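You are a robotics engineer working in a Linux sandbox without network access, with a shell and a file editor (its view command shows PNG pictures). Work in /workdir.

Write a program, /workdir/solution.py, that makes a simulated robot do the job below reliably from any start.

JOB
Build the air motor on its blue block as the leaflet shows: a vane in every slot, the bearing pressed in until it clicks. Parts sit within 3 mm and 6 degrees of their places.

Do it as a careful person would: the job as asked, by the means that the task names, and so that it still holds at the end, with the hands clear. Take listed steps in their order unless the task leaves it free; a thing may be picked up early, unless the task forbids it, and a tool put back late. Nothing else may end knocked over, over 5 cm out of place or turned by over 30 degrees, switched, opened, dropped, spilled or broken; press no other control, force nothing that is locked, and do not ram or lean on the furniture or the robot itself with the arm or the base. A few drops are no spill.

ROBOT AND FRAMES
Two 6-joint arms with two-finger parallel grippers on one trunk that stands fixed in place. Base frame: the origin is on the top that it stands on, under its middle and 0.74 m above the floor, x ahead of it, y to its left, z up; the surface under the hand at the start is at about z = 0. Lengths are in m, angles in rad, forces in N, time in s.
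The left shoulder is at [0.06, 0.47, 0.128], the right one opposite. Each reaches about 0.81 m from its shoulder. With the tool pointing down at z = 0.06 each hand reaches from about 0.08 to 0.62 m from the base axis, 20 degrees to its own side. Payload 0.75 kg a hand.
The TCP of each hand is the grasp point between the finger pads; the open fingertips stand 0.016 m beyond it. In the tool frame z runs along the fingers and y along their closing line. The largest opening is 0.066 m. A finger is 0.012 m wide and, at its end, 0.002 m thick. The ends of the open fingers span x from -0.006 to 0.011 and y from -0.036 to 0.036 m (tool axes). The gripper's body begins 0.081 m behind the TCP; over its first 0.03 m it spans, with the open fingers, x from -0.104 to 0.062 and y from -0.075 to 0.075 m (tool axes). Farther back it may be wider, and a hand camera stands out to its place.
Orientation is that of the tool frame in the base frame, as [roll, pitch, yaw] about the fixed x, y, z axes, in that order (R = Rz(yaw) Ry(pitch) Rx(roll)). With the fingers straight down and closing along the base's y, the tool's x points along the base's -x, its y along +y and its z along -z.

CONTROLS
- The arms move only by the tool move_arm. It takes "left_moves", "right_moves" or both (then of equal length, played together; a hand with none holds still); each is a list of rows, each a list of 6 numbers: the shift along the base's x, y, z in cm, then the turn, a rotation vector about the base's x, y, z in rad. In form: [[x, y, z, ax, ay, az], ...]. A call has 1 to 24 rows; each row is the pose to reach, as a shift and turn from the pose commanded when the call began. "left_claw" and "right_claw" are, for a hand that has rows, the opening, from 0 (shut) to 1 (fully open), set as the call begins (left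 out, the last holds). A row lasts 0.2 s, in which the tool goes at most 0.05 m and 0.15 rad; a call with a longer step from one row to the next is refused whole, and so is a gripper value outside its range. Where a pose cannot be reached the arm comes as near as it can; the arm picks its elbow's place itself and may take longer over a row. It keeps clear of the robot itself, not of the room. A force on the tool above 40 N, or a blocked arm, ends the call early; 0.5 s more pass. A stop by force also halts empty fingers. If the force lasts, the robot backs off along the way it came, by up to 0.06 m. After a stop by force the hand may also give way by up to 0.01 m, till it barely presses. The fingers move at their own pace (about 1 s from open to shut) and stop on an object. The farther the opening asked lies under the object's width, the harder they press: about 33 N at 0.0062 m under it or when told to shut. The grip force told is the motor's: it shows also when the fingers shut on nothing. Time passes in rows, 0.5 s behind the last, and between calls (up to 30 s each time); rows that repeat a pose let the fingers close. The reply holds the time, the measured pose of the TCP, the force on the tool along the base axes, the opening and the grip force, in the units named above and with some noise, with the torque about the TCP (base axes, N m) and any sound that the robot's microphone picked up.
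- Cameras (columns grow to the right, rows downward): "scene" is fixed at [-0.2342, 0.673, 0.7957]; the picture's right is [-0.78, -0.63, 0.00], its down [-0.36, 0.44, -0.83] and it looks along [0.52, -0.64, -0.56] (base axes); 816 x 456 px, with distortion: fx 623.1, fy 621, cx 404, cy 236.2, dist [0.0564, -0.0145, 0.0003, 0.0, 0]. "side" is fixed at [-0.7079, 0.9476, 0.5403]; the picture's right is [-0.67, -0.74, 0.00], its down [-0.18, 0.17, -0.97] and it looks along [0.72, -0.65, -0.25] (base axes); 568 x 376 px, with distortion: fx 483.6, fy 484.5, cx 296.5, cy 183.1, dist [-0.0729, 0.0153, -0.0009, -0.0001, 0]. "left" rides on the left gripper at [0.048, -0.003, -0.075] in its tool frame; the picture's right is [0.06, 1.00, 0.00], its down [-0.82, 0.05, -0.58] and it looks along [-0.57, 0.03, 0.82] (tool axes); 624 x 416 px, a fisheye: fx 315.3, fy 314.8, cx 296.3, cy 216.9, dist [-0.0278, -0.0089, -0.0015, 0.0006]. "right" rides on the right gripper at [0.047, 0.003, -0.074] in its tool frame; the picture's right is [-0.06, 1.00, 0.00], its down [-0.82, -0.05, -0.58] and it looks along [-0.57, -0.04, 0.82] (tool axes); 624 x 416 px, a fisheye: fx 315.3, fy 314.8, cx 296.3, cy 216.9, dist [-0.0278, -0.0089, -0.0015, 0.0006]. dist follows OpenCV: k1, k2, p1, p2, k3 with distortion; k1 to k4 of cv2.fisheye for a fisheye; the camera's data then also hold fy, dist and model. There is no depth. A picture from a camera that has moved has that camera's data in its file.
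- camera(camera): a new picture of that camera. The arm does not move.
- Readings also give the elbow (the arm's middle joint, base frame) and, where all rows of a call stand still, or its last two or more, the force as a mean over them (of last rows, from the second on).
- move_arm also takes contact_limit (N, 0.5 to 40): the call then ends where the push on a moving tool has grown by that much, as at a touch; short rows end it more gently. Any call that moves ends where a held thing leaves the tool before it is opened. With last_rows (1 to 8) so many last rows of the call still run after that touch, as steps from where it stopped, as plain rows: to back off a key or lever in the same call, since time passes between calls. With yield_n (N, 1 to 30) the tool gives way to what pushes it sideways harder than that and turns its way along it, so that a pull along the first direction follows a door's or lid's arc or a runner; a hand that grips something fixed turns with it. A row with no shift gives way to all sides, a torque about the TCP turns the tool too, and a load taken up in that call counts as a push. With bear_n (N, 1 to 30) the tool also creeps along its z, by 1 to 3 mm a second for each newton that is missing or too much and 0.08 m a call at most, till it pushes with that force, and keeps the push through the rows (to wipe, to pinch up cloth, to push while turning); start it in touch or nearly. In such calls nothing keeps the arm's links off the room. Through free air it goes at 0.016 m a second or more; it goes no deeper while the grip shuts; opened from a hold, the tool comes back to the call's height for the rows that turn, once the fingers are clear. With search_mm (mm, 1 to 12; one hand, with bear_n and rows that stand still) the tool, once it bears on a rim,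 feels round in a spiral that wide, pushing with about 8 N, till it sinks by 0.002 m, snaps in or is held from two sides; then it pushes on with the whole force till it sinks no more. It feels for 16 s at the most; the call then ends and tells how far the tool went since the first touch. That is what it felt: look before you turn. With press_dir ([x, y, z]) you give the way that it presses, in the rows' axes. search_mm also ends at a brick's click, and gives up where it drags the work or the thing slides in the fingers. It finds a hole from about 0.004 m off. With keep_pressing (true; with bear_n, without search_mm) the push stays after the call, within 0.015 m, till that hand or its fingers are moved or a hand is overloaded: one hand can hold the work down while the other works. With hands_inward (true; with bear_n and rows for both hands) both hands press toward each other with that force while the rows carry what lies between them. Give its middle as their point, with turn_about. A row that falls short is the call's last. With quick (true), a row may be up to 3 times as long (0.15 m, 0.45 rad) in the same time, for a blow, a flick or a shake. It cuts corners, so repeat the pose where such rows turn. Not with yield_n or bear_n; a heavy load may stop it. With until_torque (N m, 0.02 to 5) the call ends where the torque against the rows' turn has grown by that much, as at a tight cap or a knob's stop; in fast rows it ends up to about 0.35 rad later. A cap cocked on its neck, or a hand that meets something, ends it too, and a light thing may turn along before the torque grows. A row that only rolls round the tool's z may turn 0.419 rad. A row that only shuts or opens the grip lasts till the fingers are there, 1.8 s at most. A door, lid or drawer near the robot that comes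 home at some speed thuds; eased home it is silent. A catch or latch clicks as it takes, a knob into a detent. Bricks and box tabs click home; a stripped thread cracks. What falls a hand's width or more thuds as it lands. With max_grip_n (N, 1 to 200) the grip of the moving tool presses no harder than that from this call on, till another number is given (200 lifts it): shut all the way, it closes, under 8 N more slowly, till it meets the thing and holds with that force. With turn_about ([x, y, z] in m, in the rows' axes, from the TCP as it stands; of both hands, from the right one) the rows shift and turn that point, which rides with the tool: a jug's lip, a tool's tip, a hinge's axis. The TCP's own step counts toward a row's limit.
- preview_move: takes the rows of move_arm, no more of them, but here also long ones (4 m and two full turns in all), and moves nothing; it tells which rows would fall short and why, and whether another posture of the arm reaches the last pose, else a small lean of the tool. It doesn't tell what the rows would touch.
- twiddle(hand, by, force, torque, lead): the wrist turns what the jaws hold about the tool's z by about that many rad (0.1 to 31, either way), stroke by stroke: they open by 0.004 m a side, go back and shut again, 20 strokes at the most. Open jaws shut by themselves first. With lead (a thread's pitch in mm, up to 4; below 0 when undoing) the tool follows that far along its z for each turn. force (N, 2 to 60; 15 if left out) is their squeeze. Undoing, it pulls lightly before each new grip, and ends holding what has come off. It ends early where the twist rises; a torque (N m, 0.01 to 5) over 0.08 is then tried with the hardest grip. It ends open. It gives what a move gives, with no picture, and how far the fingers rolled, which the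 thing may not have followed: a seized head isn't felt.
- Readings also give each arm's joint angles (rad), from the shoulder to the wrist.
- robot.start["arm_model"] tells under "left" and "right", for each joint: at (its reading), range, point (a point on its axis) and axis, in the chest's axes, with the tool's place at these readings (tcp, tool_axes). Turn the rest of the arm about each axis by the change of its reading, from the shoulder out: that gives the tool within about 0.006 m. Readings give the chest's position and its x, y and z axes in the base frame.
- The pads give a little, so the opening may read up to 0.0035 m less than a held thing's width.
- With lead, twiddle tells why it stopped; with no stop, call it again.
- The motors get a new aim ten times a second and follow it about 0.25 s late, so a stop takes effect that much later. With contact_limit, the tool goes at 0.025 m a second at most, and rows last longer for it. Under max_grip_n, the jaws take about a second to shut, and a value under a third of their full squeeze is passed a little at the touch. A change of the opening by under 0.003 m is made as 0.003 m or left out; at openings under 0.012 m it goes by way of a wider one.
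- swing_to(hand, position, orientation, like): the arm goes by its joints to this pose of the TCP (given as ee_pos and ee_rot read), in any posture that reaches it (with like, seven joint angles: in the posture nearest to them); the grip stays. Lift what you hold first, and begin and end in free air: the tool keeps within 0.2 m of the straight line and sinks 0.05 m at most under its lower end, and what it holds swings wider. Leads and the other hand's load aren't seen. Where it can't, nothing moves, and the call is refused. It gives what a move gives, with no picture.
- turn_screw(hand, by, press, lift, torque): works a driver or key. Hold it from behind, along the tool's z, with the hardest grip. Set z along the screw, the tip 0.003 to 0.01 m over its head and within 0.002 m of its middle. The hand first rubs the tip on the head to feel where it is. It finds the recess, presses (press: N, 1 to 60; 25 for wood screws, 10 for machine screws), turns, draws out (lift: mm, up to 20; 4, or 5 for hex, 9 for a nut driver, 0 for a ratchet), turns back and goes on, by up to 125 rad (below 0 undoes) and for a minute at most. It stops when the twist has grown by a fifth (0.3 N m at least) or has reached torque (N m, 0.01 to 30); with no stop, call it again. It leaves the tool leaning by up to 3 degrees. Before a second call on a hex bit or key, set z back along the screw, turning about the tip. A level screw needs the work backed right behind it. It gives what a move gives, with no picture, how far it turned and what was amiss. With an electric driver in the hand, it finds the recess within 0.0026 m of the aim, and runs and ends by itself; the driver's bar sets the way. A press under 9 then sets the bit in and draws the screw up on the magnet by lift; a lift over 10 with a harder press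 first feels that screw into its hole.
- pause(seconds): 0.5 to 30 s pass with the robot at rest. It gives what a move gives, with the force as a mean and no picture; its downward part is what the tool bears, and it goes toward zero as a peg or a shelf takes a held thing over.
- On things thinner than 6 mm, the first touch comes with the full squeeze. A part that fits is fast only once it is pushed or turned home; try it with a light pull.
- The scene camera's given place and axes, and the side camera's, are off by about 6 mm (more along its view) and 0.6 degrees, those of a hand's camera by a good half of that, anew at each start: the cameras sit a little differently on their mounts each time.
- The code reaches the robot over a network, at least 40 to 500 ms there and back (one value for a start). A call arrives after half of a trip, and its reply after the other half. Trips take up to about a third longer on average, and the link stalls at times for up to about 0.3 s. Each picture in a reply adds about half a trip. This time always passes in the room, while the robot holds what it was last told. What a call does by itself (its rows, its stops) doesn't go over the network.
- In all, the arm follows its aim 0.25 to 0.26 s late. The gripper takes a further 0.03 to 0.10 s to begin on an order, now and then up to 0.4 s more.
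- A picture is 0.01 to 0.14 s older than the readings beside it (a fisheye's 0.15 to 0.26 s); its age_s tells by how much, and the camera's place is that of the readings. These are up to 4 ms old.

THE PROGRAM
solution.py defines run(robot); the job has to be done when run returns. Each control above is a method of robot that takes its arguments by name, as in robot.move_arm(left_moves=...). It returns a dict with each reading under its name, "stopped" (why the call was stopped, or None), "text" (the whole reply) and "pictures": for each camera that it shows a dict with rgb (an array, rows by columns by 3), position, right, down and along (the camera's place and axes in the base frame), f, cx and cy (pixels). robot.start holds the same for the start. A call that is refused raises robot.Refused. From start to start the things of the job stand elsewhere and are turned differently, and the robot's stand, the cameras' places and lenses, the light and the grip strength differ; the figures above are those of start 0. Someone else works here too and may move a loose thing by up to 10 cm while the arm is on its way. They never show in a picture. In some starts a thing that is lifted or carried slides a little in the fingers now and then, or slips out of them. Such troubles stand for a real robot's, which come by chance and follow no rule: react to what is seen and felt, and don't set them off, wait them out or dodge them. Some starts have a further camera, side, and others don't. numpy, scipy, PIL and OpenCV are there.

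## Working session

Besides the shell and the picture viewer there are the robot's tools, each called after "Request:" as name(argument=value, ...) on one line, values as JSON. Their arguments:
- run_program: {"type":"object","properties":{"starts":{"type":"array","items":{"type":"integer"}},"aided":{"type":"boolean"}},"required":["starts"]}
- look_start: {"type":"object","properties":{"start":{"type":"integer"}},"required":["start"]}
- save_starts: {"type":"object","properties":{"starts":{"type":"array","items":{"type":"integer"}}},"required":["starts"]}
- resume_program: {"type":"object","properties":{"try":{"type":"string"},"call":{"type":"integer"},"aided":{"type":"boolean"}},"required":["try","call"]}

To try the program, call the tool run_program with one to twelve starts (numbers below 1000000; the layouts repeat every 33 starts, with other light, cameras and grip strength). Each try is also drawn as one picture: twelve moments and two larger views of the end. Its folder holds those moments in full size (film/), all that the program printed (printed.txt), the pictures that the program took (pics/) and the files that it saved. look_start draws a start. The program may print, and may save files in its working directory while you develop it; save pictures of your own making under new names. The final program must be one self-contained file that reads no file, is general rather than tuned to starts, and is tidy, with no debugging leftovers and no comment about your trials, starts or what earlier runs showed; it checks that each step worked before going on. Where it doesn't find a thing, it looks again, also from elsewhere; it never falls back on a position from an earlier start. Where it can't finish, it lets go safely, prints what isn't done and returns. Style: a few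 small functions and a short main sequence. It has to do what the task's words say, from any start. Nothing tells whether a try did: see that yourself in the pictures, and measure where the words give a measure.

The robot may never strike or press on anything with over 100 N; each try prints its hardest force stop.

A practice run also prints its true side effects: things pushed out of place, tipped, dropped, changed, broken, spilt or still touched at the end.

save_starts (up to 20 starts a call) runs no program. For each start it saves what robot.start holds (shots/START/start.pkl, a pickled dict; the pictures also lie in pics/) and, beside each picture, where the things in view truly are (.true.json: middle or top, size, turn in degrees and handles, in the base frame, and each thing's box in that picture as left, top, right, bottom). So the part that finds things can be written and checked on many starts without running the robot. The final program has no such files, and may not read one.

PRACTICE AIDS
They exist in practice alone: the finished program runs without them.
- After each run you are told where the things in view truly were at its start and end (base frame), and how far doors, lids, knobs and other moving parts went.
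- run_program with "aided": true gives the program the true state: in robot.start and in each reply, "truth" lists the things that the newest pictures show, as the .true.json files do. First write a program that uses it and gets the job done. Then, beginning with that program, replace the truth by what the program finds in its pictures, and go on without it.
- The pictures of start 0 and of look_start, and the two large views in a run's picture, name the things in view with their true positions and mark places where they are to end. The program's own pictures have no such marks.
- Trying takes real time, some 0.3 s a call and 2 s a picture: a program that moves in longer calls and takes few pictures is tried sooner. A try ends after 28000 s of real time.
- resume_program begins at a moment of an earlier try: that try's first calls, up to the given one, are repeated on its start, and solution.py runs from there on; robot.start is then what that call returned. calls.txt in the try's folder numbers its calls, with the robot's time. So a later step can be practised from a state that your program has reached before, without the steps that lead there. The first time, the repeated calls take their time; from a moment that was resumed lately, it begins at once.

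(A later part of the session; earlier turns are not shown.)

```bash
cd /workdir; cat > lay.py <<'E'
import json,pickle,glob
for s in range(40):
    th={}
    seen=set()
    for c in ['scene','right','left','side']:
        try: T=json.load(open(f'shots/{s}/pics/000_{c}.true.json'))['things']
        except Exception as e: continue
        for t in T:
            k=(t['name'],tuple(t['centre']))
            if k in seen: continue
            seen.add(k); th.setdefault(t['name'],[]).append(t)
    st=pickle.load(open(f'shots/{s}/start.pkl','rb'))
    print('==',s,list(st['pictures']),st['left_ee_pos'],st['right_ee_pos'],st['chest position'],st['arm_model']['left']['point'][1],st['pictures']['scene']['position'],st['pictures']['scene']['rgb'].shape,st['pictures']['right']['rgb'].shape)
    for n,l in th.items():
        t=l[0]
        print('   ',n,len(l),t['centre'],t['size'],t['yaw'],t.get('tilt'))
E
python3 lay.py | head -230
```

```text
== 0 ['scene', 'right', 'left', 'side'] [0.3953, 0.4696, 0.2045] [0.2854, -0.3067, 0.3115] [0.0, -0.0, 0.1283] [0.06, 0.47, 0.0] [-0.2342  0.673   0.7957] (456, 816, 3) (416, 624, 3)
    motor bench block 1 [0.304, -0.149, 0.017] [0.12, 0.11, 0.034] 176.0 0
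    motor cylinder 1 [0.36, -0.007, 0.023] [0.058, 0.058, 0.045] 37.0 0
    dowel pin 1 [0.164, 0.082, 0.039] [0.004, 0.004, 0.068] -120.0 0
    motor rotor 1 [0.117, -0.018, 0.042] [0.04, 0.04, 0.083] -88.0 0
    rotor vane 6 [0.266, -0.291, 0.028] [0.011, 0.003, 0.044] 23.0 0
    front end plate 1 [0.127, -0.32, 0.006] [0.058, 0.058, 0.012] 47.0 0
    ball bearing 1 [0.512, -0.399, 0.004] [0.028, 0.028, 0.008] 157.0 0
    vane holder 1 [0.3, -0.374, 0.009] [0.224, 0.046, 0.018] -67.0 0
    fuse stand 1 [0.275, 0.74, 0.007] [0.18, 0.05, 0.014] 0.0 0
    air motor leaflet 1 [0.565, -0.068, 0.133] [0.42, 0.193, 0.265] -88.0 0
== 1 ['scene', 'right', 'left', 'side'] [0.3956, 0.4693, 0.2419] [0.3147, -0.3608, 0.2467] [-0.0, 0.0001, 0.1279] [0.06, 0.47, 0.0] [-0.1989  0.6478  0.7537] (456, 816, 3) (416, 624, 3)
    motor bench block 1 [0.155, 0.015, 0.017] [0.12, 0.11, 0.034] -52.0 0
    motor cylinder 1 [0.305, -0.106, 0.023] [0.058, 0.058, 0.045] -164.0 0
    dowel pin 1 [0.285, 0.052, 0.039] [0.004, 0.004, 0.068] -96.0 0
    motor rotor 1 [0.203, 0.165, 0.02] [0.04, 0.04, 0.083] -98.0 90
    rotor vane 6 [0.313, -0.281, 0.028] [0.011, 0.003, 0.044] -11.0 0
    front end plate 1 [0.4, -0.215, 0.006] [0.058, 0.058, 0.012] -116.0 0
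    ball bearing 1 [0.167, -0.269, 0.004] [0.028, 0.028, 0.008] 124.0 0
    vane holder 1 [0.296, -0.37, 0.009] [0.224, 0.046, 0.018] -101.0 0
    fuse stand 1 [0.275, 0.79, 0.007] [0.18, 0.05, 0.014] 0.0 0
== 2 ['scene', 'right', 'left', 'side'] [0.3952, 0.4696, 0.2041] [0.2763, -0.3146, 0.3485] [0.0002, -0.0001, 0.128] [0.06, 0.47, 0.0] [-0.3255 -0.4866  0.7325] (456, 816, 3) (416, 624, 3)
    motor bench block 1 [0.391, -0.175, 0.017] [0.12, 0.11, 0.034] -9.0 0
    motor cylinder 1 [0.167, 0.115, 0.023] [0.058, 0.058, 0.045] -35.0 0
    dowel pin 1 [0.294, 0.171, 0.039] [0.004, 0.004, 0.068] -76.0 0
    motor rotor 1 [0.203, 0.005, 0.042] [0.04, 0.04, 0.083] -158.0 0
    rotor vane 6 [0.196, -0.077, 0.028] [0.011, 0.003, 0.044] 21.0 0
    front end plate 1 [0.329, -0.348, 0.006] [0.058, 0.058, 0.012] 44.0 0
    ball bearing 1 [0.393, 0.038, 0.004] [0.028, 0.028, 0.008] -54.0 0
    rotor holder 1 [0.285, 0.208, 0.01] [0.13, 0.064, 0.019] -76.0 0
    vane holder 1 [0.228, -0.161, 0.009] [0.224, 0.046, 0.018] -69.0 0
== 3 ['scene', 'right', 'left', 'side'] [0.2905, -0.0006, 0.2208] [0.3093, -0.283, 0.3274] [0.0001, 0.0, 0.128] [0.06, 0.47, 0.0] [-0.3476 -0.636   1.0694] (456, 816, 3) (416, 624, 3)
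    motor bench block 1 [0.208, 0.001, 0.017] [0.12, 0.11, 0.034] 85.0 0
    motor cylinder 1 [0.088, 0.166, 0.023] [0.058, 0.058, 0.045] 28.0 0
    dowel pin 1 [0.21, 0.255, 0.039] [0.004, 0.004, 0.068] -103.0 0
    motor rotor 1 [0.326, 0.108, 0.042] [0.04, 0.04, 0.083] -131.0 0
    rotor vane 6 [0.052, -0.161, 0.028] [0.011, 0.003, 0.044] 31.0 0
    front end plate 1 [0.248, -0.207, 0.006] [0.058, 0.058, 0.012] 157.0 0
    ball bearing 1 [0.282, -0.099, 0.004] [0.028, 0.028, 0.008] 35.0 0
    air motor leaflet 1 [0.491, -0.061, 0.133] [0.42, 0.193, 0.265] -88.0 0
    vane holder 1 [0.098, -0.238, 0.009] [0.224, 0.046, 0.018] -59.0 0
    rotor holder 1 [0.219, 0.293, 0.01] [0.13, 0.064, 0.019] -103.0 0
== 4 ['scene', 'right', 'left', 'side'] [0.396, 0.4692, 0.2585] [0.3224, -0.4662, 0.2637] [-0.0, 0.0, 0.1278] [0.06, 0.47, 0.0] [-0.2457 -0.5769  0.9329] (456, 816, 3) (416, 624, 3)
    motor bench block 1 [0.16, -0.153, 0.017] [0.12, 0.11, 0.034] 112.0 0
    motor cylinder 1 [0.16, 0.152, 0.023] [0.058, 0.058, 0.045] 179.0 0
    dowel pin 1 [0.07, 0.217, 0.039] [0.004, 0.004, 0.068] -57.0 0
    motor rotor 1 [0.085, 0.098, 0.042] [0.04, 0.04, 0.083] -174.0 0
    rotor vane 6 [0.044, -0.094, 0.028] [0.011, 0.003, 0.044] -1.0 0
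    front end plate 1 [-0.115, -0.004, 0.006] [0.058, 0.058, 0.012] -42.0 0
    ball bearing 1 [0.21, 0.01, 0.004] [0.028, 0.028, 0.008] -135.0 0
    rod handle leaflet 1 [0.706, 0.32, 0.113] [0.42, 0.193, 0.265] 90.0 0
== 5 ['scene', 'right', 'left', 'side'] [0.3955, 0.4695, 0.2046] [0.2741, -0.3164, 0.3157] [0.0, 0.0001, 0.128] [0.06, 0.47, 0.0] [-0.1482  0.47    0.9633] (456, 816, 3) (416, 624, 3)
    motor bench block 1 [0.303, 0.003, 0.017] [0.12, 0.11, 0.034] 131.0 0
    motor cylinder 1 [0.11, -0.109, 0.023] [0.058, 0.058, 0.045] 115.0 0
    dowel pin 1 [0.262, 0.154, 0.039] [0.004, 0.004, 0.068] -120.0 0
    motor rotor 1 [0.156, -0.025, 0.042] [0.04, 0.04, 0.083] -142.0 0
    rotor vane 6 [0.205, -0.273, 0.028] [0.011, 0.003, 0.044] 28.0 0
    front end plate 1 [0.205, -0.139, 0.006] [0.058, 0.058, 0.012] -142.0 0
    ball bearing 1 [0.302, -0.19, 0.004] [0.028, 0.028, 0.008] 67.0 0
    vane holder 1 [0.247, -0.353, 0.009] [0.224, 0.046, 0.018] -62.0 0
    rotor holder 1 [0.281, 0.187, 0.01] [0.13, 0.064, 0.019] -120.0 0
    air motor leaflet 1 [0.521, -0.124, 0.133] [0.42, 0.193, 0.265] -92.0 0
    fuse stand 1 [0.225, 0.79, 0.007] [0.18, 0.05, 0.014] 0.0 0
== 6 ['scene', 'right', 'left', 'side'] [0.3951, 0.4705, 0.2042] [0.2787, -0.313, 0.348] [-0.0, -0.0001, 0.1279] [0.06, 0.47, 0.0] [-0.2711  0.5115  0.85  ] (456, 816, 3) (416, 624, 3)
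    motor bench block 1 [0.136, -0.108, 0.017] [0.12, 0.11, 0.034] 164.0 0
    motor cylinder 1 [0.232, 0.04, 0.023] [0.058, 0.058, 0.045] -34.0 0
    dowel pin 1 [0.201, 0.16, 0.039] [0.004, 0.004, 0.068] -126.0 0
    motor rotor 1 [0.307, 0.167, 0.02] [0.04, 0.04, 0.083] 58.0 90
    rotor vane 6 [0.297, -0.277, 0.028] [0.011, 0.003, 0.044] 15.0 0
    front end plate 1 [0.403, -0.121, 0.006] [0.058, 0.058, 0.012] 126.0 0
    ball bearing 1 [0.429, -0.379, 0.004] [0.028, 0.028, 0.008] -16.0 0
    vane holder 1 [0.32, -0.364, 0.009] [0.224, 0.046, 0.018] -75.0 0
    rotor holder 1 [0.223, 0.191, 0.01] [0.13, 0.064, 0.019] -126.0 0
    fuse stand 1 [0.275, 0.79, 0.007] [0.18, 0.05, 0.014] 0.0 0
    air motor leaflet 1 [0.586, -0.137, 0.133] [0.42, 0.193, 0.265] -93.0 0
== 7 ['scene', 'right', 'left', 'side'] [0.3956, 0.4697, 0.2417] [0.3622, -0.4357, 0.2465] [0.0001, 0.0, 0.1281] [0.06, 0.47, 0.0] [-0.163   0.6033  0.8468] (456, 816, 3) (416, 624, 3)
    motor bench block 1 [0.382, -0.178, 0.017] [0.12, 0.11, 0.034] 57.0 0
    motor cylinder 1 [0.178, 0.049, 0.023] [0.058, 0.058, 0.045] -100.0 0
    dowel pin 1 [0.267, 0.173, 0.039] [0.004, 0.004, 0.068] -81.0 0
    motor rotor 1 [0.193, -0.074, 0.042] [0.04, 0.04, 0.083] 34.0 0
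    rotor vane 6 [0.158, -0.187, 0.028] [0.011, 0.003, 0.044] -1.0 0
    front end plate 1 [0.401, -0.385, 0.006] [0.058, 0.058, 0.012] -40.0 0
    ball bearing 1 [0.318, -0.466, 0.004] [0.028, 0.028, 0.008] -165.0 0
    vane holder 1 [0.156, -0.277, 0.009] [0.224, 0.046, 0.018] -91.0 0
    rotor holder 1 [0.261, 0.21, 0.01] [0.13, 0.064, 0.019] -81.0 0
    fuse stand 1 [0.275, 0.79, 0.007] [0.18, 0.05, 0.014] 0.0 0
== 8 ['scene', 'right', 'left', 'side'] [0.3962, 0.4697, 0.2903] [0.2573, -0.3615, 0.2943] [0.0, 0.0002, 0.1279] [0.06, 0.47, 0.0] [-0.1349  0.5963  0.8338] (456, 816, 3) (416, 624, 3)
    motor bench block 1 [0.298, -0.091, 0.017] [0.12, 0.11, 0.034] 156.0 0
    motor cylinder 1 [0.116, -0.002, 0.023] [0.058, 0.058, 0.045] 47.0 0
    dowel pin 1 [0.308, 0.137, 0.039] [0.004, 0.004, 0.068] -78.0 0
    motor rotor 1 [0.354, 0.044, 0.042] [0.04, 0.04, 0.083] 88.0 0
    rotor vane 6 [0.29, -0.224, 0.028] [0.011, 0.003, 0.044] -8.0 0
    front end plate 1 [0.183, -0.314, 0.006] [0.058, 0.058, 0.012] -176.0 0
    ball bearing 1 [0.368, -0.267, 0.004] [0.028, 0.028, 0.008] -42.0 0
    vane holder 1 [0.277, -0.313, 0.009] [0.224, 0.046, 0.018] -98.0 0
    rotor holder 1 [0.3, 0.174, 0.01] [0.13, 0.064, 0.019] -78.0 0
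    fuse stand 1 [0.225, 0.74, 0.007] [0.18, 0.05, 0.014] 0.0 0
== 9 ['scene', 'right', 'left', 'side'] [0.2902, 0.0058, 0.221] [0.4038, -0.4431, 0.2454] [-0.0, 0.0, 0.1281] [0.06, 0.47, 0.0] [-0.302   0.3934  0.7597] (456, 816, 3) (416, 624, 3)
    motor bench block 1 [0.354, -0.123, 0.017] [0.12, 0.11, 0.034] 73.0 0
    motor cylinder 1 [0.115, 0.097, 0.023] [0.058, 0.058, 0.045] -130.0 0
    dowel pin 1 [0.313, 0.188, 0.039] [0.004, 0.004, 0.068] -102.0 0
    motor rotor 1 [0.135, 0.231, 0.042] [0.04, 0.04, 0.083] -101.0 0
    rotor vane 6 [0.358, -0.266, 0.028] [0.011, 0.003, 0.044] 12.0 0
    front end plate 1 [0.106, -0.069, 0.006] [0.058, 0.058, 0.012] 140.0 0
    ball bearing 1 [0.275, -0.523, 0.004] [0.028, 0.028, 0.008] 156.0 0
    vane holder 1 [0.377, -0.354, 0.009] [0.224, 0.046, 0.018] -78.0 0
    rotor holder 1 [0.321, 0.225, 0.01] [0.13, 0.064, 0.019] -102.0 0
    air motor leaflet 1 [0.556, -0.107, 0.133] [0.42, 0.193, 0.265] -88.0 0
== 10 ['scene', 'right', 'left', 'side'] [0.3957, 0.4706, 0.2043] [0.2917, -0.3007, 0.3264] [0.0, 0.0, 0.1278] [0.06, 0.47, 0.0] [-0.3392  0.4829  0.8362] (456, 816, 3) (416, 624, 3)
    motor bench block 1 [0.295, -0.085, 0.017] [0.12, 0.11, 0.034] 6.0 0
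    motor cylinder 1 [0.17, 0.295, 0.023] [0.058, 0.058, 0.045] 91.0 0
    dowel pin 1 [0.274, 0.055, 0.039] [0.004, 0.004, 0.068] -107.0 0
    motor rotor 1 [0.381, 0.04, 0.042] [0.04, 0.04, 0.083] -132.0 0
    rotor vane 6 [0.154, -0.16, 0.028] [0.011, 0.003, 0.044] 6.0 0
    front end plate 1 [0.306, -0.431, 0.006] [0.058, 0.058, 0.012] 24.0 0
    ball bearing 1 [0.298, -0.243, 0.004] [0.028, 0.028, 0.008] -22.0 0
    vane holder 1 [0.163, -0.25, 0.009] [0.224, 0.046, 0.018] -84.0 0
    fuse stand 1 [0.225, 0.74, 0.007] [0.18, 0.05, 0.014] 0.0 0
    air motor leaflet 1 [0.55, -0.095, 0.133] [0.42, 0.193, 0.265] -84.0 0
    rotor holder 1 [0.285, 0.091, 0.01] [0.13, 0.064, 0.019] -107.0 0
== 11 ['scene', 'right', 'left', 'side'] [0.3957, 0.4697, 0.2729] [0.2723, -0.4012, 0.2784] [-0.0001, 0.0001, 0.1281] [0.06, 0.47, 0.0] [-0.404   0.4918  0.7661] (456, 816, 3) (416, 624, 3)
    motor bench block 1 [0.355, -0.111, 0.017] [0.12, 0.11, 0.034] 89.0 0
    motor cylinder 1 [0.323, -0.24, 0.023] [0.058, 0.058, 0.045] 157.0 0
    dowel pin 1 [0.284, 0.188, 0.039] [0.004, 0.004, 0.068] -118.0 0
    motor rotor 1 [0.348, 0.034, 0.042] [0.04, 0.04, 0.083] 120.0 0
    rotor vane 6 [0.167, -0.263, 0.028] [0.011, 0.003, 0.044] 17.0 0
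    front end plate 1 [0.323, -0.35, 0.006] [0.058, 0.058, 0.012] -35.0 0
    ball bearing 1 [0.249, -0.154, 0.004] [0.028, 0.028, 0.008] -82.0 0
    vane holder 1 [0.193, -0.35, 0.009] [0.224, 0.046, 0.018] -73.0 0
    rotor holder 1 [0.301, 0.222, 0.01] [0.13, 0.064, 0.019] -118.0 0
    fuse stand 1 [0.275, 0.79, 0.007] [0.18, 0.05, 0.014] 0.0 0
== 12 ['scene', 'right', 'left', 'side'] [0.3953, 0.4696, 0.204] [0.3483, -0.4434, 0.3085] [-0.0001, -0.0001, 0.1278] [0.06, 0.47, 0.0] [-0.0554  0.4826  0.992 ] (456, 816, 3) (416, 624, 3)
    motor bench block 1 [0.198, -0.223, 0.017] [0.12, 0.11, 0.034] 94.0 0
    motor cylinder 1 [0.223, -0.102, 0.023] [0.058, 0.058, 0.045] 129.0 0
    dowel pin 1 [0.366, -0.014, 0.039] [0.004, 0.004, 0.068] -69.0 0
    motor rotor 1 [0.365, 0.161, 0.042] [0.04, 0.04, 0.083] -170.0 0
    rotor vane 6 [0.272, -0.355, 0.028] [0.011, 0.003, 0.044] -15.0 0
    front end plate 1 [0.402, -0.209, 0.006] [0.058, 0.058, 0.012] 63.0 0
    ball bearing 1 [0.376, -0.406, 0.004] [0.028, 0.028, 0.008] -71.0 0
    vane holder 1 [0.249, -0.442, 0.009] [0.224, 0.046, 0.018] -105.0 0
    fuse stand 1 [0.275, 0.69, 0.007] [0.18, 0.05, 0.014] 0.0 0
    air motor leaflet 1 [0.606, -0.307, 0.133] [0.42, 0.193, 0.265] -93.0 0
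== 13 ['scene', 'right', 'left', 'side'] [0.3962, 0.4694, 0.2417] [0.3235, -0.3958, 0.2458] [-0.0001, -0.0001, 0.1279] [0.06, 0.47, 0.0] [0.0295 0.6706 0.849 ] (456, 816, 3) (416, 624, 3)
    motor bench block 1 [0.378, -0.084, 0.017] [0.12, 0.11, 0.034] 3.0 0
    motor cylinder 1 [0.258, -0.146, 0.023] [0.058, 0.058, 0.045] -32.0 0
    dowel pin 1 [0.396, 0.044, 0.039] [0.004, 0.004, 0.068] -102.0 0
    motor rotor 1 [0.175, -0.257, 0.042] [0.04, 0.04, 0.083] 66.0 0
    rotor vane 6 [0.373, -0.209, 0.028] [0.011, 0.003, 0.044] -3.0 0
    front end plate 1 [0.282, -0.465, 0.006] [0.058, 0.058, 0.012] 66.0 0
    ball bearing 1 [0.306, -0.22, 0.004] [0.028, 0.028, 0.008] 175.0 0
    vane holder 1 [0.368, -0.299, 0.009] [0.224, 0.046, 0.018] -93.0 0
    air motor leaflet 1 [0.581, -0.277, 0.133] [0.42, 0.193, 0.265] -96.0 0
    fuse stand 1 [0.275, 0.69, 0.007] [0.18, 0.05, 0.014] 0.0 0
== 14 ['scene', 'right', 'left', 'side'] [0.3953, 0.4695, 0.2044] [0.3295, -0.3416, 0.3214] [0.0001, -0.0001, 0.128] [0.06, 0.47, 0.0] [-0.3127  0.8389  1.0724] (456, 816, 3) (416, 624, 3)
    motor bench block 1 [0.208, -0.092, 0.017] [0.12, 0.11, 0.034] -172.0 0
    motor cylinder 1 [0.176, 0.033, 0.023] [0.058, 0.058, 0.045] 77.0 0
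    dowel pin 1 [0.304, 0.103, 0.039] [0.004, 0.004, 0.068] -85.0 0
    motor rotor 1 [0.392, 0.083, 0.042] [0.04, 0.04, 0.083] -136.0 0
    rotor vane 6 [0.182, -0.2, 0.028] [0.011, 0.003, 0.044] -5.0 0
    front end plate 1 [0.327, -0.25, 0.006] [0.058, 0.058, 0.012] -93.0 0
    ball bearing 1 [0.254, -0.254, 0.004] [0.028, 0.028, 0.008] 147.0 0
    vane holder 1 [0.175, -0.29, 0.009] [0.224, 0.046, 0.018] -95.0 0
    air motor leaflet 1 [0.546, -0.114, 0.133] [0.42, 0.193, 0.265] -93.0 0
    rotor holder 1 [0.3, 0.14, 0.01] [0.13, 0.064, 0.019] -85.0 0
    fuse stand 1 [0.225, 0.79, 0.007] [0.18, 0.05, 0.014] 0.0 0
== 15 ['scene', 'right', 'left', 'side'] [0.3954, 0.4707, 0.2045] [0.3114, -0.2803, 0.3366] [0.0001, 0.0001, 0.1281] [0.06, 0.47, 0.0] [-0.1713 -0.4271  0.8595] (456, 816, 3) (416, 624, 3)
    motor bench block 1 [0.416, 0.014, 0.017] [0.12, 0.11, 0.034] 150.0 0
    motor cylinder 1 [0.117, 0.295, 0.023] [0.058, 0.058, 0.045] -78.0 0
    dowel pin 1 [0.301, 0.183, 0.039] [0.004, 0.004, 0.068] -82.0 0
    motor rotor 1 [0.238, -0.041, 0.042] [0.04, 0.04, 0.083] 60.0 0
    rotor vane 6 [0.265, -0.179, 0.028] [0.011, 0.003, 0.044] -4.0 0
    front end plate 1 [0.104, -0.166, 0.006] [0.058, 0.058, 0.012] 52.0 0
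    ball bearing 1 [0.365, -0.201, 0.004] [0.028, 0.028, 0.008] -34.0 0
    rotor holder 1 [0.296, 0.22, 0.01] [0.13, 0.064, 0.019] -82.0 0
    vane holder 1 [0.259, -0.269, 0.009] [0.224, 0.046, 0.018] -94.0 0
    fuse stand 1 [0.275, 0.84, 0.007] [0.18, 0.05, 0.014] 0.0 0
== 16 ['scene', 'right', 'left', 'side'] [0.3451, 0.0812, 0.2214] [0.3348, -0.2514, 0.2554] [0.0001, -0.0, 0.128] [0.06, 0.47, 0.0] [-0.2139 -0.4811  0.757 ] (456, 816, 3) (416, 624, 3)
    motor bench block 1 [0.247, 0.091, 0.017] [0.12, 0.11, 0.034] -88.0 0
    motor cylinder 1 [0.448, 0.089, 0.023] [0.058, 0.058, 0.045] -174.0 0
    dowel pin 1 [0.276, 0.226, 0.039] [0.004, 0.004, 0.068] -77.0 0
    motor rotor 1 [0.364, 0.058, 0.042] [0.04, 0.04, 0.083] -120.0 0
    rotor vane 6 [0.091, -0.107, 0.028] [0.011, 0.003, 0.044] 27.0 0
    front end plate 1 [0.297, -0.117, 0.006] [0.058, 0.058, 0.012] 157.0 0
    ball bearing 1 [0.128, -0.036, 0.004] [0.028, 0.028, 0.008] 1.0 0
    rotor holder 1 [0.267, 0.263, 0.01] [0.13, 0.064, 0.019] -77.0 0
    air motor leaflet 1 [0.619, -0.047, 0.133] [0.42, 0.193, 0.265] -88.0 0
    vane holder 1 [0.132, -0.187, 0.009] [0.224, 0.046, 0.018] -63.0 0
== 17 ['scene', 'right', 'left', 'side'] [0.2899, 0.0148, 0.2212] [0.337, -0.2484, 0.2471] [-0.0, 0.0001, 0.128] [0.06, 0.47, 0.0] [-0.2803  0.3826  0.7413] (456, 816, 3) (416, 624, 3)
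    motor bench block 1 [0.259, 0.039, 0.017] [0.12, 0.11, 0.034] -132.0 0
    motor cylinder 1 [0.282, -0.153, 0.023] [0.058, 0.058, 0.045] -108.0 0
    dowel pin 1 [0.213, 0.218, 0.039] [0.004, 0.004, 0.068] -120.0 0
    motor rotor 1 [0.076, 0.096, 0.042] [0.04, 0.04, 0.083] 122.0 0
    rotor vane 6 [0.191, -0.11, 0.028] [0.011, 0.003, 0.044] -10.0 0
    front end plate 1 [0.107, 0.008, 0.006] [0.058, 0.058, 0.012] 133.0 0
    ball bearing 1 [0.207, -0.352, 0.004] [0.028, 0.028, 0.008] -14.0 0
    air motor leaflet 1 [0.463, -0.086, 0.133] [0.42, 0.193, 0.265] -89.0 0
    vane holder 1 [0.175, -0.199, 0.009] [0.224, 0.046, 0.018] -100.0 0
    rotor holder 1 [0.232, 0.251, 0.01] [0.13, 0.064, 0.019] -120.0 0
== 18 ['scene', 'right', 'left', 'side'] [0.3956, 0.4706, 0.2751] [0.3357, -0.4824, 0.2795] [-0.0, -0.0001, 0.1281] [0.06, 0.47, 0.0] [-0.4038  0.5168  0.6731] (456, 816, 3) (416, 624, 3)
    motor bench block 1 [0.313, -0.059, 0.017] [0.12, 0.11, 0.034] -8.0 0
    motor cylinder 1 [0.172, 0.171, 0.023] [0.058, 0.058, 0.045] -113.0 0
    dowel pin 1 [0.396, 0.166, 0.039] [0.004, 0.004, 0.068] -53.0 0
    motor rotor 1 [0.211, 0.049, 0.042] [0.04, 0.04, 0.083] 12.0 0
    rotor vane 6 [0.266, -0.254, 0.028] [0.011, 0.003, 0.044] 5.0 0
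    front end plate 1 [0.367, -0.252, 0.006] [0.058, 0.058, 0.012] 36.0 0
    ball bearing 1 [0.108, -0.151, 0.004] [0.028, 0.028, 0.008] 115.0 0
    vane holder 1 [0.274, -0.344, 0.009] [0.224, 0.046, 0.018] -85.0 0
    rotor holder 1 [0.373, 0.196, 0.01] [0.13, 0.064, 0.019] -53.0 0
    fuse stand 1 [0.275, 0.79, 0.007] [0.18, 0.05, 0.014] 0.0 0
== 19 ['scene', 'right', 'left', 'side'] [0.3137, 0.1656, 0.2477] [0.3301, -0.1278, 0.2217] [-0.0, -0.0001, 0.1279] [0.06, 0.47, 0.0] [-0.291  -0.5631  0.6411] (456, 816, 3) (416, 624, 3)
    motor bench block 1 [0.42, 0.122, 0.017] [0.12, 0.11, 0.034] -180.0 0
    motor cylinder 1 [0.327, -0.195, 0.023] [0.058, 0.058, 0.045] -167.0 0
    dowel pin 1 [0.152, 0.224, 0.039] [0.004, 0.004, 0.068] -93.0 0
    motor rotor 1 [0.281, 0.13, 0.042] [0.04, 0.04, 0.083] 101.0 0
    rotor vane 6 [0.132, -0.044, 0.028] [0.011, 0.003, 0.044] 24.0 0
    front end plate 1 [0.128, 0.062, 0.006] [0.058, 0.058, 0.012] -95.0 0
    ball bearing 1 [0.46, -0.265, 0.004] [0.028, 0.028, 0.008] -54.0 0
    vane holder 1 [0.168, -0.126, 0.009] [0.224, 0.046, 0.018] -66.0 0
    rotor holder 1 [0.154, 0.262, 0.01] [0.13, 0.064, 0.019] -93.0 0
    air motor leaflet 1 [0.599, 0.006, 0.133] [0.42, 0.193, 0.265] -90.0 0
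== 20 ['scene', 'right', 'left', 'side'] [0.2905, -0.001, 0.2202] [0.3573, -0.4838, 0.3133] [-0.0001, -0.0001, 0.1281] [0.06, 0.47, 0.0] [-0.2293  1.1498  1.0598] (456, 816, 3) (416, 624, 3)
    motor bench block 1 [0.363, -0.245, 0.017] [0.12, 0.11, 0.034] 53.0 0
    motor cylinder 1 [0.348, 0.101, 0.023] [0.058, 0.058, 0.045] 86.0 0
    dowel pin 1 [0.256, 0.192, 0.039] [0.004, 0.004, 0.068] -60.0 0
    motor rotor 1 [0.136, -0.009, 0.042] [0.04, 0.04, 0.083] 63.0 0
    rotor vane 6 [0.173, -0.146, 0.028] [0.011, 0.003, 0.044] -26.0 0
    front end plate 1 [0.363, -0.014, 0.006] [0.058, 0.058, 0.012] -125.0 0
    ball bearing 1 [0.251, -0.326, 0.004] [0.028, 0.028, 0.008] -172.0 0
    air motor leaflet 1 [0.566, -0.07, 0.133] [0.42, 0.193, 0.265] -89.0 0
    rotor holder 1 [0.237, 0.225, 0.01] [0.13, 0.064, 0.019] -60.0 0Traceback (most recent call last):
  File "/workdir/lay.py", line 16, in <module>
    print('   ',n,len(l),t['centre'],t['size'],t['yaw'],t.get('tilt'))
    ~~~~~^^^^^^^^^^^^^^^^^^^^^^^^^^^^^^^^^^^^^^^^^^^^^^^^^^^^^^^^^^^^^
BrokenPipeError: [Errno 32] Broken pipe
```

```bash
cd /workdir; mkdir -p v; python3 -c "
import cv2,numpy as np
for g in range(3):
    ims=[cv2.resize(cv2.imread(f'shots/{s}/pics/000_scene.png'),(816,456)) for s in range(g*6,g*6+6)]
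    cv2.imwrite(f'v/m{g}.png',np.vstack([np.hstack(ims[i:i+2]) for i in (0,2,4)]))
"
```

```text
(no output)
```

View /workdir/v/m0.png

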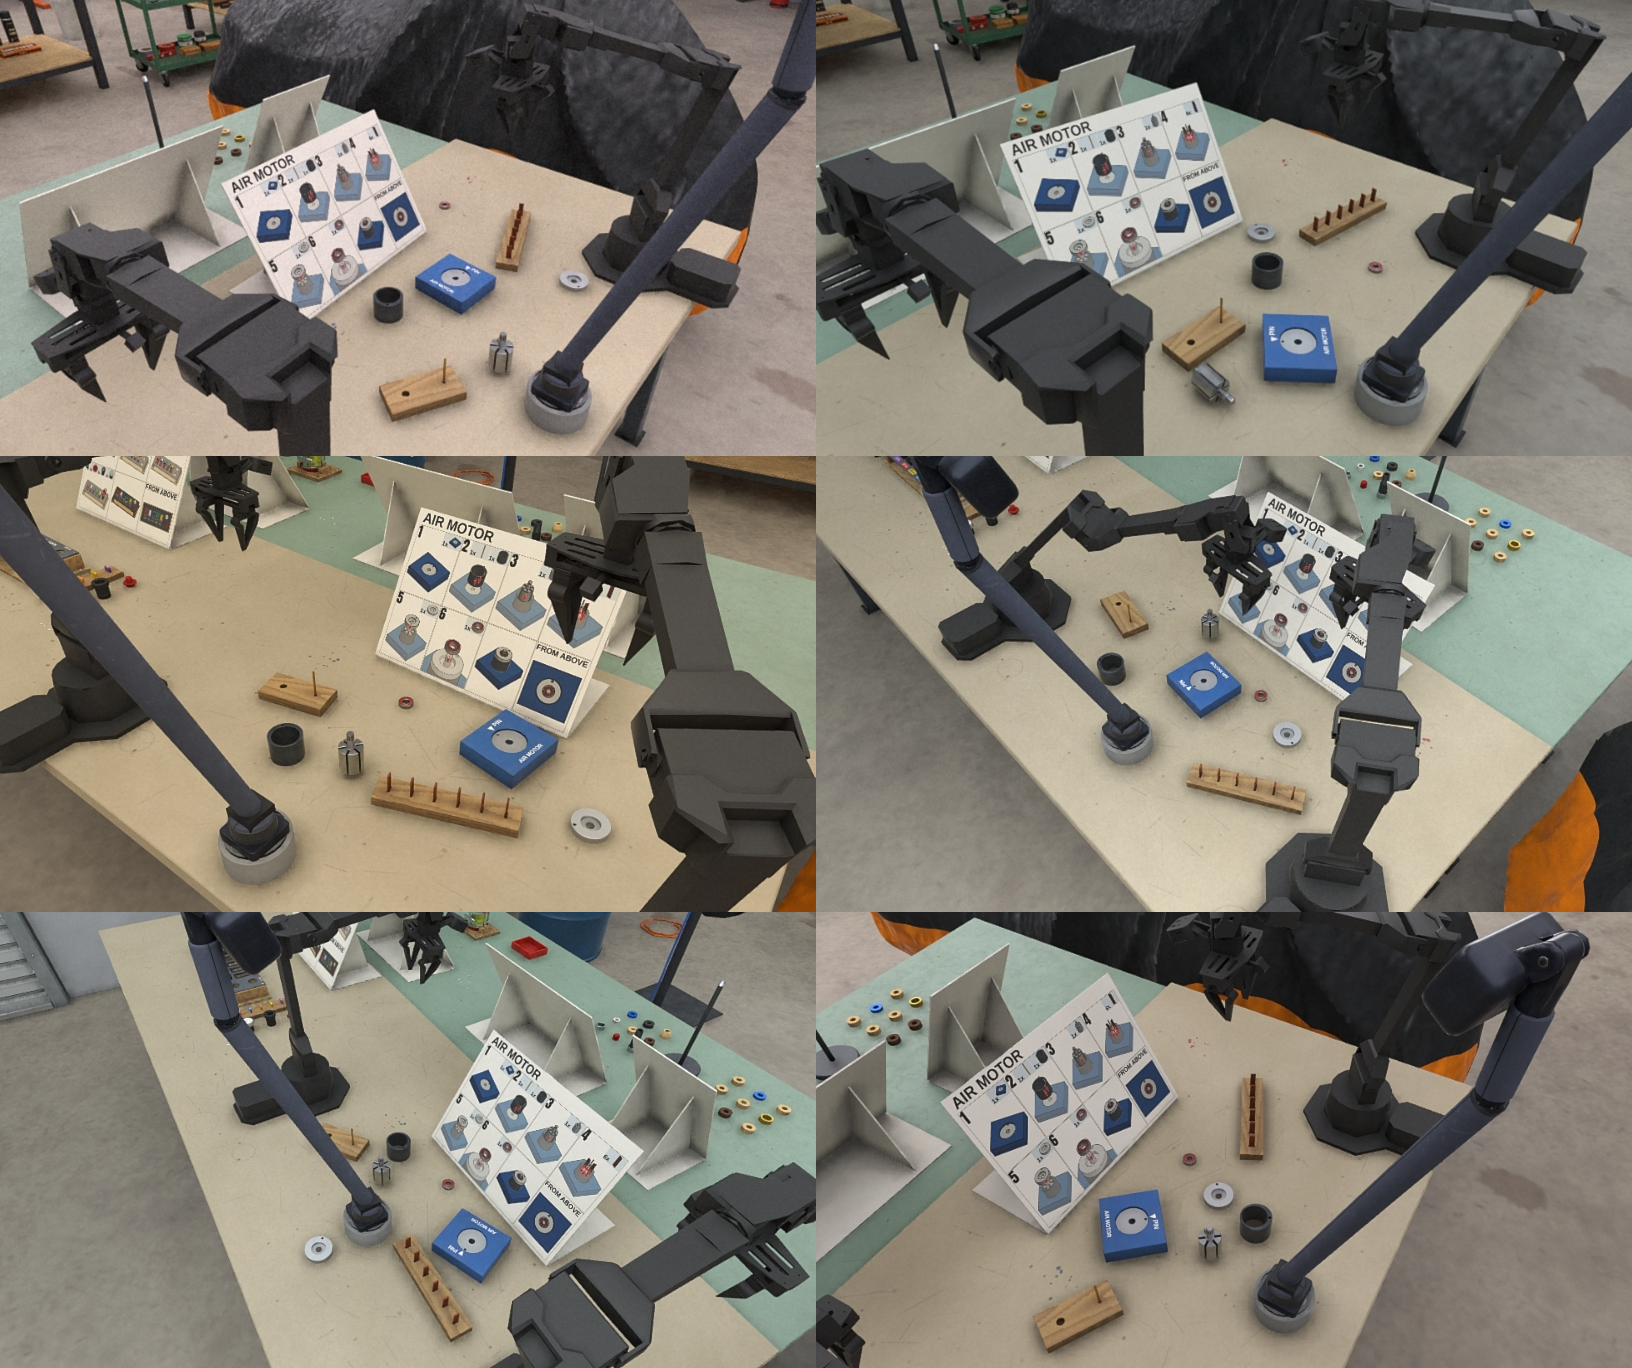

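```bash
cd /workdir; cat > lay.py <<'E'
import json,pickle,glob
def things(s):
    th={}
    seen=set()
    for c in ['scene','right','left','side']:
        try: T=json.load(open(f'shots/{s}/pics/000_{c}.true.json'))['things']
        except Exception as e: continue
        for t in T:
            k=(t['name'],tuple(t['centre']))
            if k in seen: continue
            seen.add(k); th.setdefault(t['name'],[]).append(t)
    return th
if __name__=='__main__':
  for s in range(20,40):
    th=things(s)
    st=pickle.load(open(f'shots/{s}/start.pkl','rb'))
    def f(n):
        if n not in th: return '---'
        t=th[n][0]; return '%s(%d,%d,%d%s)'%(n.split()[-1][:4],t['centre'][0]*100,t['centre'][1]*100,t['yaw'],(' T%d'%t['tilt'] if t['tilt'] else ''))
    print(s,len(st['pictures']),*[f(n) for n in ['motor bench block','motor cylinder','dowel pin','motor rotor','vane holder','front end plate','ball bearing','air motor leaflet']],len(th.get('rotor vane',[])))
E
python3 lay.py; python3 -c "
import cv2
a=cv2.imread('shots/2/pics/000_scene.png')[40:290,360:640]
cv2.imwrite('v/a.png',cv2.resize(a,None,fx=4,fy=4,interpolation=cv2.INTER_CUBIC))"
```

```text
20 4 bloc(36,-24,53) cyli(34,10,86) pin(25,19,-60) roto(13,0,63) hold(13,-22,-116) plat(36,-1,-125) bear(25,-32,-172) leaf(56,-7,-89) 6
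21 4 bloc(32,-9,-114) cyli(19,0,-108) pin(31,19,-61) roto(9,7,-97) hold(16,-30,-72) plat(23,-52,-52) bear(31,-27,170) --- 6
22 4 bloc(17,-9,-96) cyli(9,-27,80) pin(31,-1,-105) roto(40,15,134) hold(23,-28,-111) plat(38,-42,167) bear(28,-56,-123) leaf(53,-14,-93) 6
23 4 bloc(28,5,-116) cyli(41,8,-14) pin(19,20,-103) roto(29,17,104) hold(27,-19,-96) plat(42,-32,-7) bear(42,-4,-38) leaf(60,-8,-90) 6
24 4 bloc(32,-9,-97) cyli(23,7,-72) pin(19,20,-63) roto(13,1,-129) hold(17,-18,-89) plat(35,-40,77) bear(5,-11,-97) leaf(52,-5,-89) 6
25 4 bloc(29,2,-144) cyli(28,-21,-133) pin(27,20,-85) roto(14,16,-133) hold(11,-21,-71) plat(19,-42,-159) bear(36,-40,-137) leaf(54,-3,-93) 6
26 4 bloc(14,2,8) cyli(30,-2,65) pin(37,17,-112) roto(15,15,-112) hold(16,-30,-79) plat(41,8,90) bear(34,-23,-100) --- 6
27 4 bloc(33,6,-122) cyli(19,1,22) pin(23,22,-115) roto(10,16,-157) hold(17,-30,-64) plat(25,-11,-163) bear(11,-2,161) leaf(57,3,-90) 6
28 4 bloc(18,-1,90) cyli(4,15,156) pin(30,23,-70) roto(34,15,10) hold(21,-22,-115) plat(34,1,56) bear(34,-31,36) leaf(57,-12,-95) 6
29 4 bloc(17,3,163) cyli(39,5,-16) pin(11,25,-84) roto(10,17,30) hold(12,-16,-60) plat(29,-15,13) bear(31,-34,137) leaf(56,9,-90) 6
30 4 bloc(18,6,-103) cyli(32,0,-8) pin(20,24,-82) roto(38,10,-61) hold(16,-23,-124) plat(34,-26,-62) bear(39,2,-35) leaf(59,5,-89) 6
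31 4 bloc(22,-14,132) cyli(35,-35,115) pin(28,5,-89) roto(36,7,-152) hold(23,-42,-101) plat(41,-13,75) bear(33,-27,-74) --- 6
32 4 bloc(37,-22,8) cyli(41,-10,23) pin(38,16,-94) roto(19,1,-164) hold(13,-26,-58) plat(32,5,-53) bear(27,-12,-43) --- 6
33 4 bloc(30,-14,176) cyli(36,0,37) pin(16,8,-120) roto(11,-1,-88) hold(30,-37,-67) plat(12,-32,47) bear(51,-39,157) leaf(56,-6,-88) 6
34 4 bloc(15,1,-52) cyli(30,-10,-164) pin(28,5,-96) roto(20,16,-98 T90) hold(29,-37,-101) plat(40,-21,-116) bear(16,-26,124) --- 6
35 4 bloc(39,-17,-9) cyli(16,11,-35) pin(29,17,-76) roto(20,0,-158) hold(22,-16,-69) plat(32,-34,44) bear(39,3,-54) --- 6
36 4 bloc(20,0,85) cyli(8,16,28) pin(21,25,-103) roto(32,10,-131) hold(9,-23,-59) plat(24,-20,157) bear(28,-9,35) leaf(49,-6,-88) 6
37 4 bloc(16,-15,112) cyli(16,15,179) pin(7,21,-57) roto(8,9,-174) hold(4,-18,-91) plat(-11,0,-42) bear(21,1,-135) leaf(35,-4,-89) 6
38 4 bloc(30,0,131) cyli(11,-10,115) pin(26,15,-120) roto(15,-2,-142) hold(24,-35,-62) plat(20,-13,-142) bear(30,-19,67) leaf(52,-12,-92) 6
39 4 bloc(13,-10,164) cyli(23,4,-34) pin(20,16,-126) roto(30,16,58 T90) hold(32,-36,-75) plat(40,-12,126) bear(42,-37,-16) leaf(58,-13,-93) 6
```

View /workdir/v/a.png

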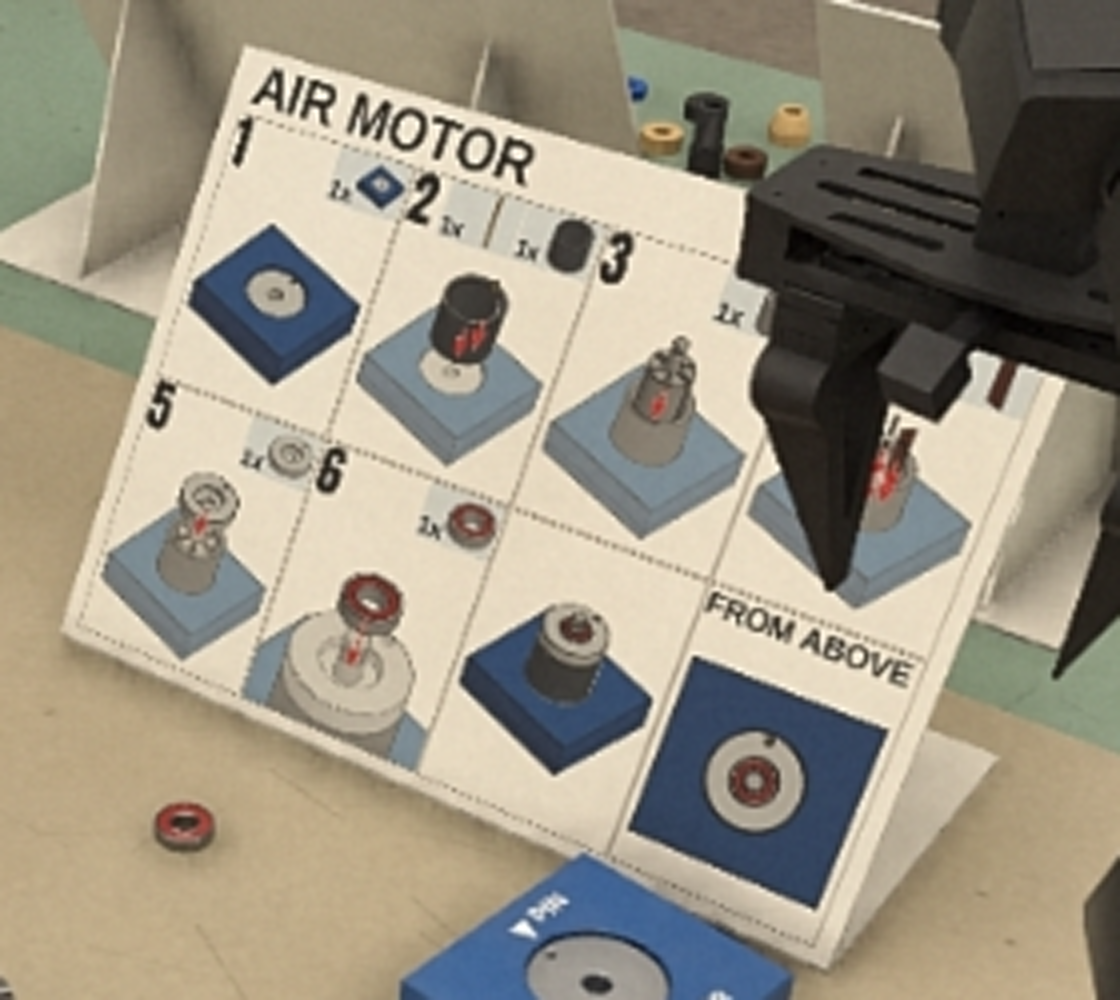

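```bash
cd /workdir; cat > base.py <<'E'
import numpy as np, cv2, pickle, time
from scipy.spatial.transform import Rotation as Rot
def down(yaw, lean=0.0):
    return Rot.from_euler('z',yaw).as_matrix() @ Rot.from_euler('y',-lean).as_matrix() @ np.diag([-1.,1,-1])
class Arm:
    def __init__(s,robot,side):
        s.r=robot; s.side=side; s.last=robot.start
    def pose(s):
        return np.array(s.last[s.side+'_ee_pos']), Rot.from_euler('xyz',s.last[s.side+'_ee_rot']).as_matrix()
    def shift(s,d,w=(0,0,0),claw=None,step=0.04,hold=2,**kw):
        d=np.array(d,float); w=np.array(w,float)
        n=int(max(1,np.ceil(np.linalg.norm(d)/step),np.ceil(np.linalg.norm(w)/0.13)))
        k=int(np.ceil(n/20)); n=int(np.ceil(n/k))
        for j in range(k):
            rows=[list(np.r_[d/k*100*i/n,w/k*i/n]) for i in range(1,n+1)]
            rows+= [rows[-1]]*hold
            a={s.side+'_moves':[[float(x) for x in r] for r in rows]}
            if claw is not None: a[s.side+'_claw']=claw
            s.last=s.r.move_arm(**a,**kw)
        return s.last
    def goto(s,p,R=None,**kw):
        p0,R0=s.pose()
        w=(0,0,0) if R is None else Rot.from_matrix(R@R0.T).as_rotvec()
        return s.shift(np.array(p)-p0,w,**kw)
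    def look(s):
        s.last=s.r.camera(camera=s.side); return s.last
E
cat base.py > solution.py; cat >> solution.py <<'E'
def run(robot):
    A=Arm(robot,'right')
    T={}
    for t in robot.start['truth'] if isinstance(robot.start['truth'],list) else robot.start['truth']['things']: T.setdefault(t['name'],t)
    print(T.keys())
    t0=time.time()
    r=A.goto([0.33,-0.07,0.25],down(0,0.0))
    print(time.time()-t0,r.keys(),r['pictures'].keys()); print(r['text'])
    r=A.look(); print(time.time()-t0,r.keys(),r['pictures'].keys()); print(r['text'])
    for y in (0.04,-0.06,-0.17):
        A.goto([0.42,y,0.17],down(0,0.6)); print(A.pose()[0]); A.look()
    A.goto([0.35,-0.1,0.2],down(0,0))
    for n,h in (('motor bench block',0.065),('motor cylinder',0.075),('motor rotor',0.115),('dowel pin',0.10),('front end plate',0.04),('rotor vane',0.08),('ball bearing',0.03)):
        c=np.array(T[n]['centre'])
        yaw=np.arctan2(c[1]+0.47,c[0]-0.06)
        A.goto([c[0],c[1],0.17],down(yaw,0))
        A.goto([c[0],c[1],h],down(yaw,0))
        r=A.look(); print(n,c,A.pose()[0],r['right_ee_rot'],r['right_ft_force'],r['time_s'],time.time()-t0)
        A.goto([c[0],c[1],0.17])
E
```

```text
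(no output)
```

Request:
run_program(starts=[0], aided=true)

```text
start 0: the program crashed; ended at 2 s after 2 calls; force stops 0; side effects: none; picture: runs/003_start0/film.png
truly, at the start (base frame, m): motor bench block middle [0.304, -0.149, 0.017], turned 176.0 degrees; motor cylinder middle [0.36, -0.007, 0.023], turned 37.0 degrees; dowel pin middle [0.164, 0.082, 0.039], turned -120.0 degrees; motor rotor middle [0.117, -0.018, 0.042], turned -88.0 degrees; rotor vane middle [0.266, -0.291, 0.028], turned 23.0 degrees; rotor vane middle [0.279, -0.324, 0.028], turned 23.0 degrees; rotor vane middle [0.293, -0.357, 0.028], turned 23.0 degrees; rotor vane middle [0.307, -0.391, 0.028], turned 23.0 degrees; rotor vane middle [0.321, -0.424, 0.028], turned 23.0 degrees; rotor vane middle [0.335, -0.457, 0.028], turned 23.0 degrees; front end plate middle [0.127, -0.32, 0.006], turned 47.0 degrees; ball bearing middle [0.512, -0.399, 0.004], turned 157.0 degrees; vane holder middle [0.3, -0.374, 0.009], turned -67.0 degrees; fuse stand middle [0.275, 0.74, 0.007], turned 0.0 degrees; air motor leaflet middle [0.565, -0.068, 0.133], turned -88.0 degrees
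truly, at the end (base frame, m): motor bench block middle [0.304, -0.149, 0.017], turned 176.0 degrees; motor cylinder middle [0.36, -0.007, 0.023], turned 37.0 degrees; dowel pin middle [0.164, 0.082, 0.039], turned -120.0 degrees; motor rotor middle [0.117, -0.018, 0.042], turned -88.0 degrees; rotor vane middle [0.266, -0.291, 0.028], turned 23.0 degrees; rotor vane middle [0.279, -0.324, 0.028], turned 23.0 degrees; rotor vane middle [0.293, -0.357, 0.028], turned 23.0 degrees; rotor vane middle [0.307, -0.391, 0.028], turned 23.0 degrees; rotor vane middle [0.321, -0.424, 0.028], turned 23.0 degrees; rotor vane middle [0.335, -0.457, 0.028], turned 23.0 degrees; front end plate middle [0.127, -0.32, 0.006], turned 47.0 degrees; ball bearing middle [0.512, -0.399, 0.004], turned 157.0 degrees; air motor leaflet middle [0.565, -0.068, 0.133], turned -88.0 degrees; rotor holder middle [0.183, 0.115, 0.01], turned -120.0 degrees; fuse stand middle [0.275, 0.74, 0.007], turned 0.0 degrees; vane holder middle [0.3, -0.374, 0.009], turned -67.0 degrees
dict_keys(['motor bench block', 'motor cylinder', 'dowel pin', 'motor rotor', 'rotor vane', 'front end plate', 'ball bearing', 'vane holder', 'fuse stand', 'air motor leaflet'])
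1.2964491844177246 dict_keys(['stopped', 'text', 'time_s', 'left_ee_pos', 'left_ee_rot', 'left_ft_force', 'left_mean force', 'left_moment', 'left_gripper_width', 'left_grip_force', 'left_joint angles', 'left_elbow', 'right_ee_pos', 'right_ee_rot', 'right_ft_force', 'right_mean force', 'right_moment', 'right_gripper_width', 'right_grip_force', 'right_joint angles', 'right_elbow', "right joints allow a turn about the tool's z of", 'chest position', 'chest axes', 'truth', 'pictures']) dict_keys([])
time_s: 2.4
left_ee_pos: [0.3953, 0.4696, 0.2045]
left_ee_rot: [3.14, -0.01, 3.136]
left_ft_force: [0.0, -0.8, -0.1]
left_mean force: [-0.73, -0.25, -0.81]
left_moment: [0.05, -0.25, 0.01]
left_gripper_width: 0.066
left_grip_force: 0.1
left_joint angles: [0.002, -0.07, 0.0, 1.731, -0.002, 1.491, -0.003]
left_elbow: [0.099, 0.4701, 0.4309]
right_ee_pos: [0.3298, -0.07, 0.2461]
right_ee_rot: [-3.136, 0.002, 3.14]
right_ft_force: [-10.7, -16.6, -11.4]
right_mean force: [-9.96, -15.33, -9.91]
right_moment: [0.32, -0.09, 0.05]
right_gripper_width: 0.066
right_grip_force: 0.2
right_joint angles: [0.979, 0.492, 0.0, 0.801, -0.005, 1.85, 0.979]
right_elbow: [0.168, -0.3089, 0.364]
right joints allow a turn about the tool's z of: [1.92, -4.014]
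chest position: [0.0, -0.0, 0.1283]
chest axes: [[1.0, 0.0, 0.0], [0.0, 1.0, 0.0], [0.0, 0.0, 1.0]]
2.330540180206299 dict_keys(['stopped', 'text', 'taken', 'truth', 'pictures']) dict_keys(['right'])
taken
Traceback (most recent call last):
  File "solution.py", line 37, in run
    A.goto([0.42,y,0.17],down(0,0.6)); print(A.pose()[0]); A.look()
    ~~~~~~^^^^^^^^^^^^^^^^^^^^^^^^^^^
  File "solution.py", line 22, in goto
    p0,R0=s.pose()
          ~~~~~~^^
  File "solution.py", line 9, in pose
    return np.array(s.last[s.side+'_ee_pos']), Rot.from_euler('xyz',s.last[s.side+'_ee_rot']).as_matrix()
                    ~~~~~~^^^^^^^^^^^^^^^^^^
KeyError: 'right_ee_pos'
```

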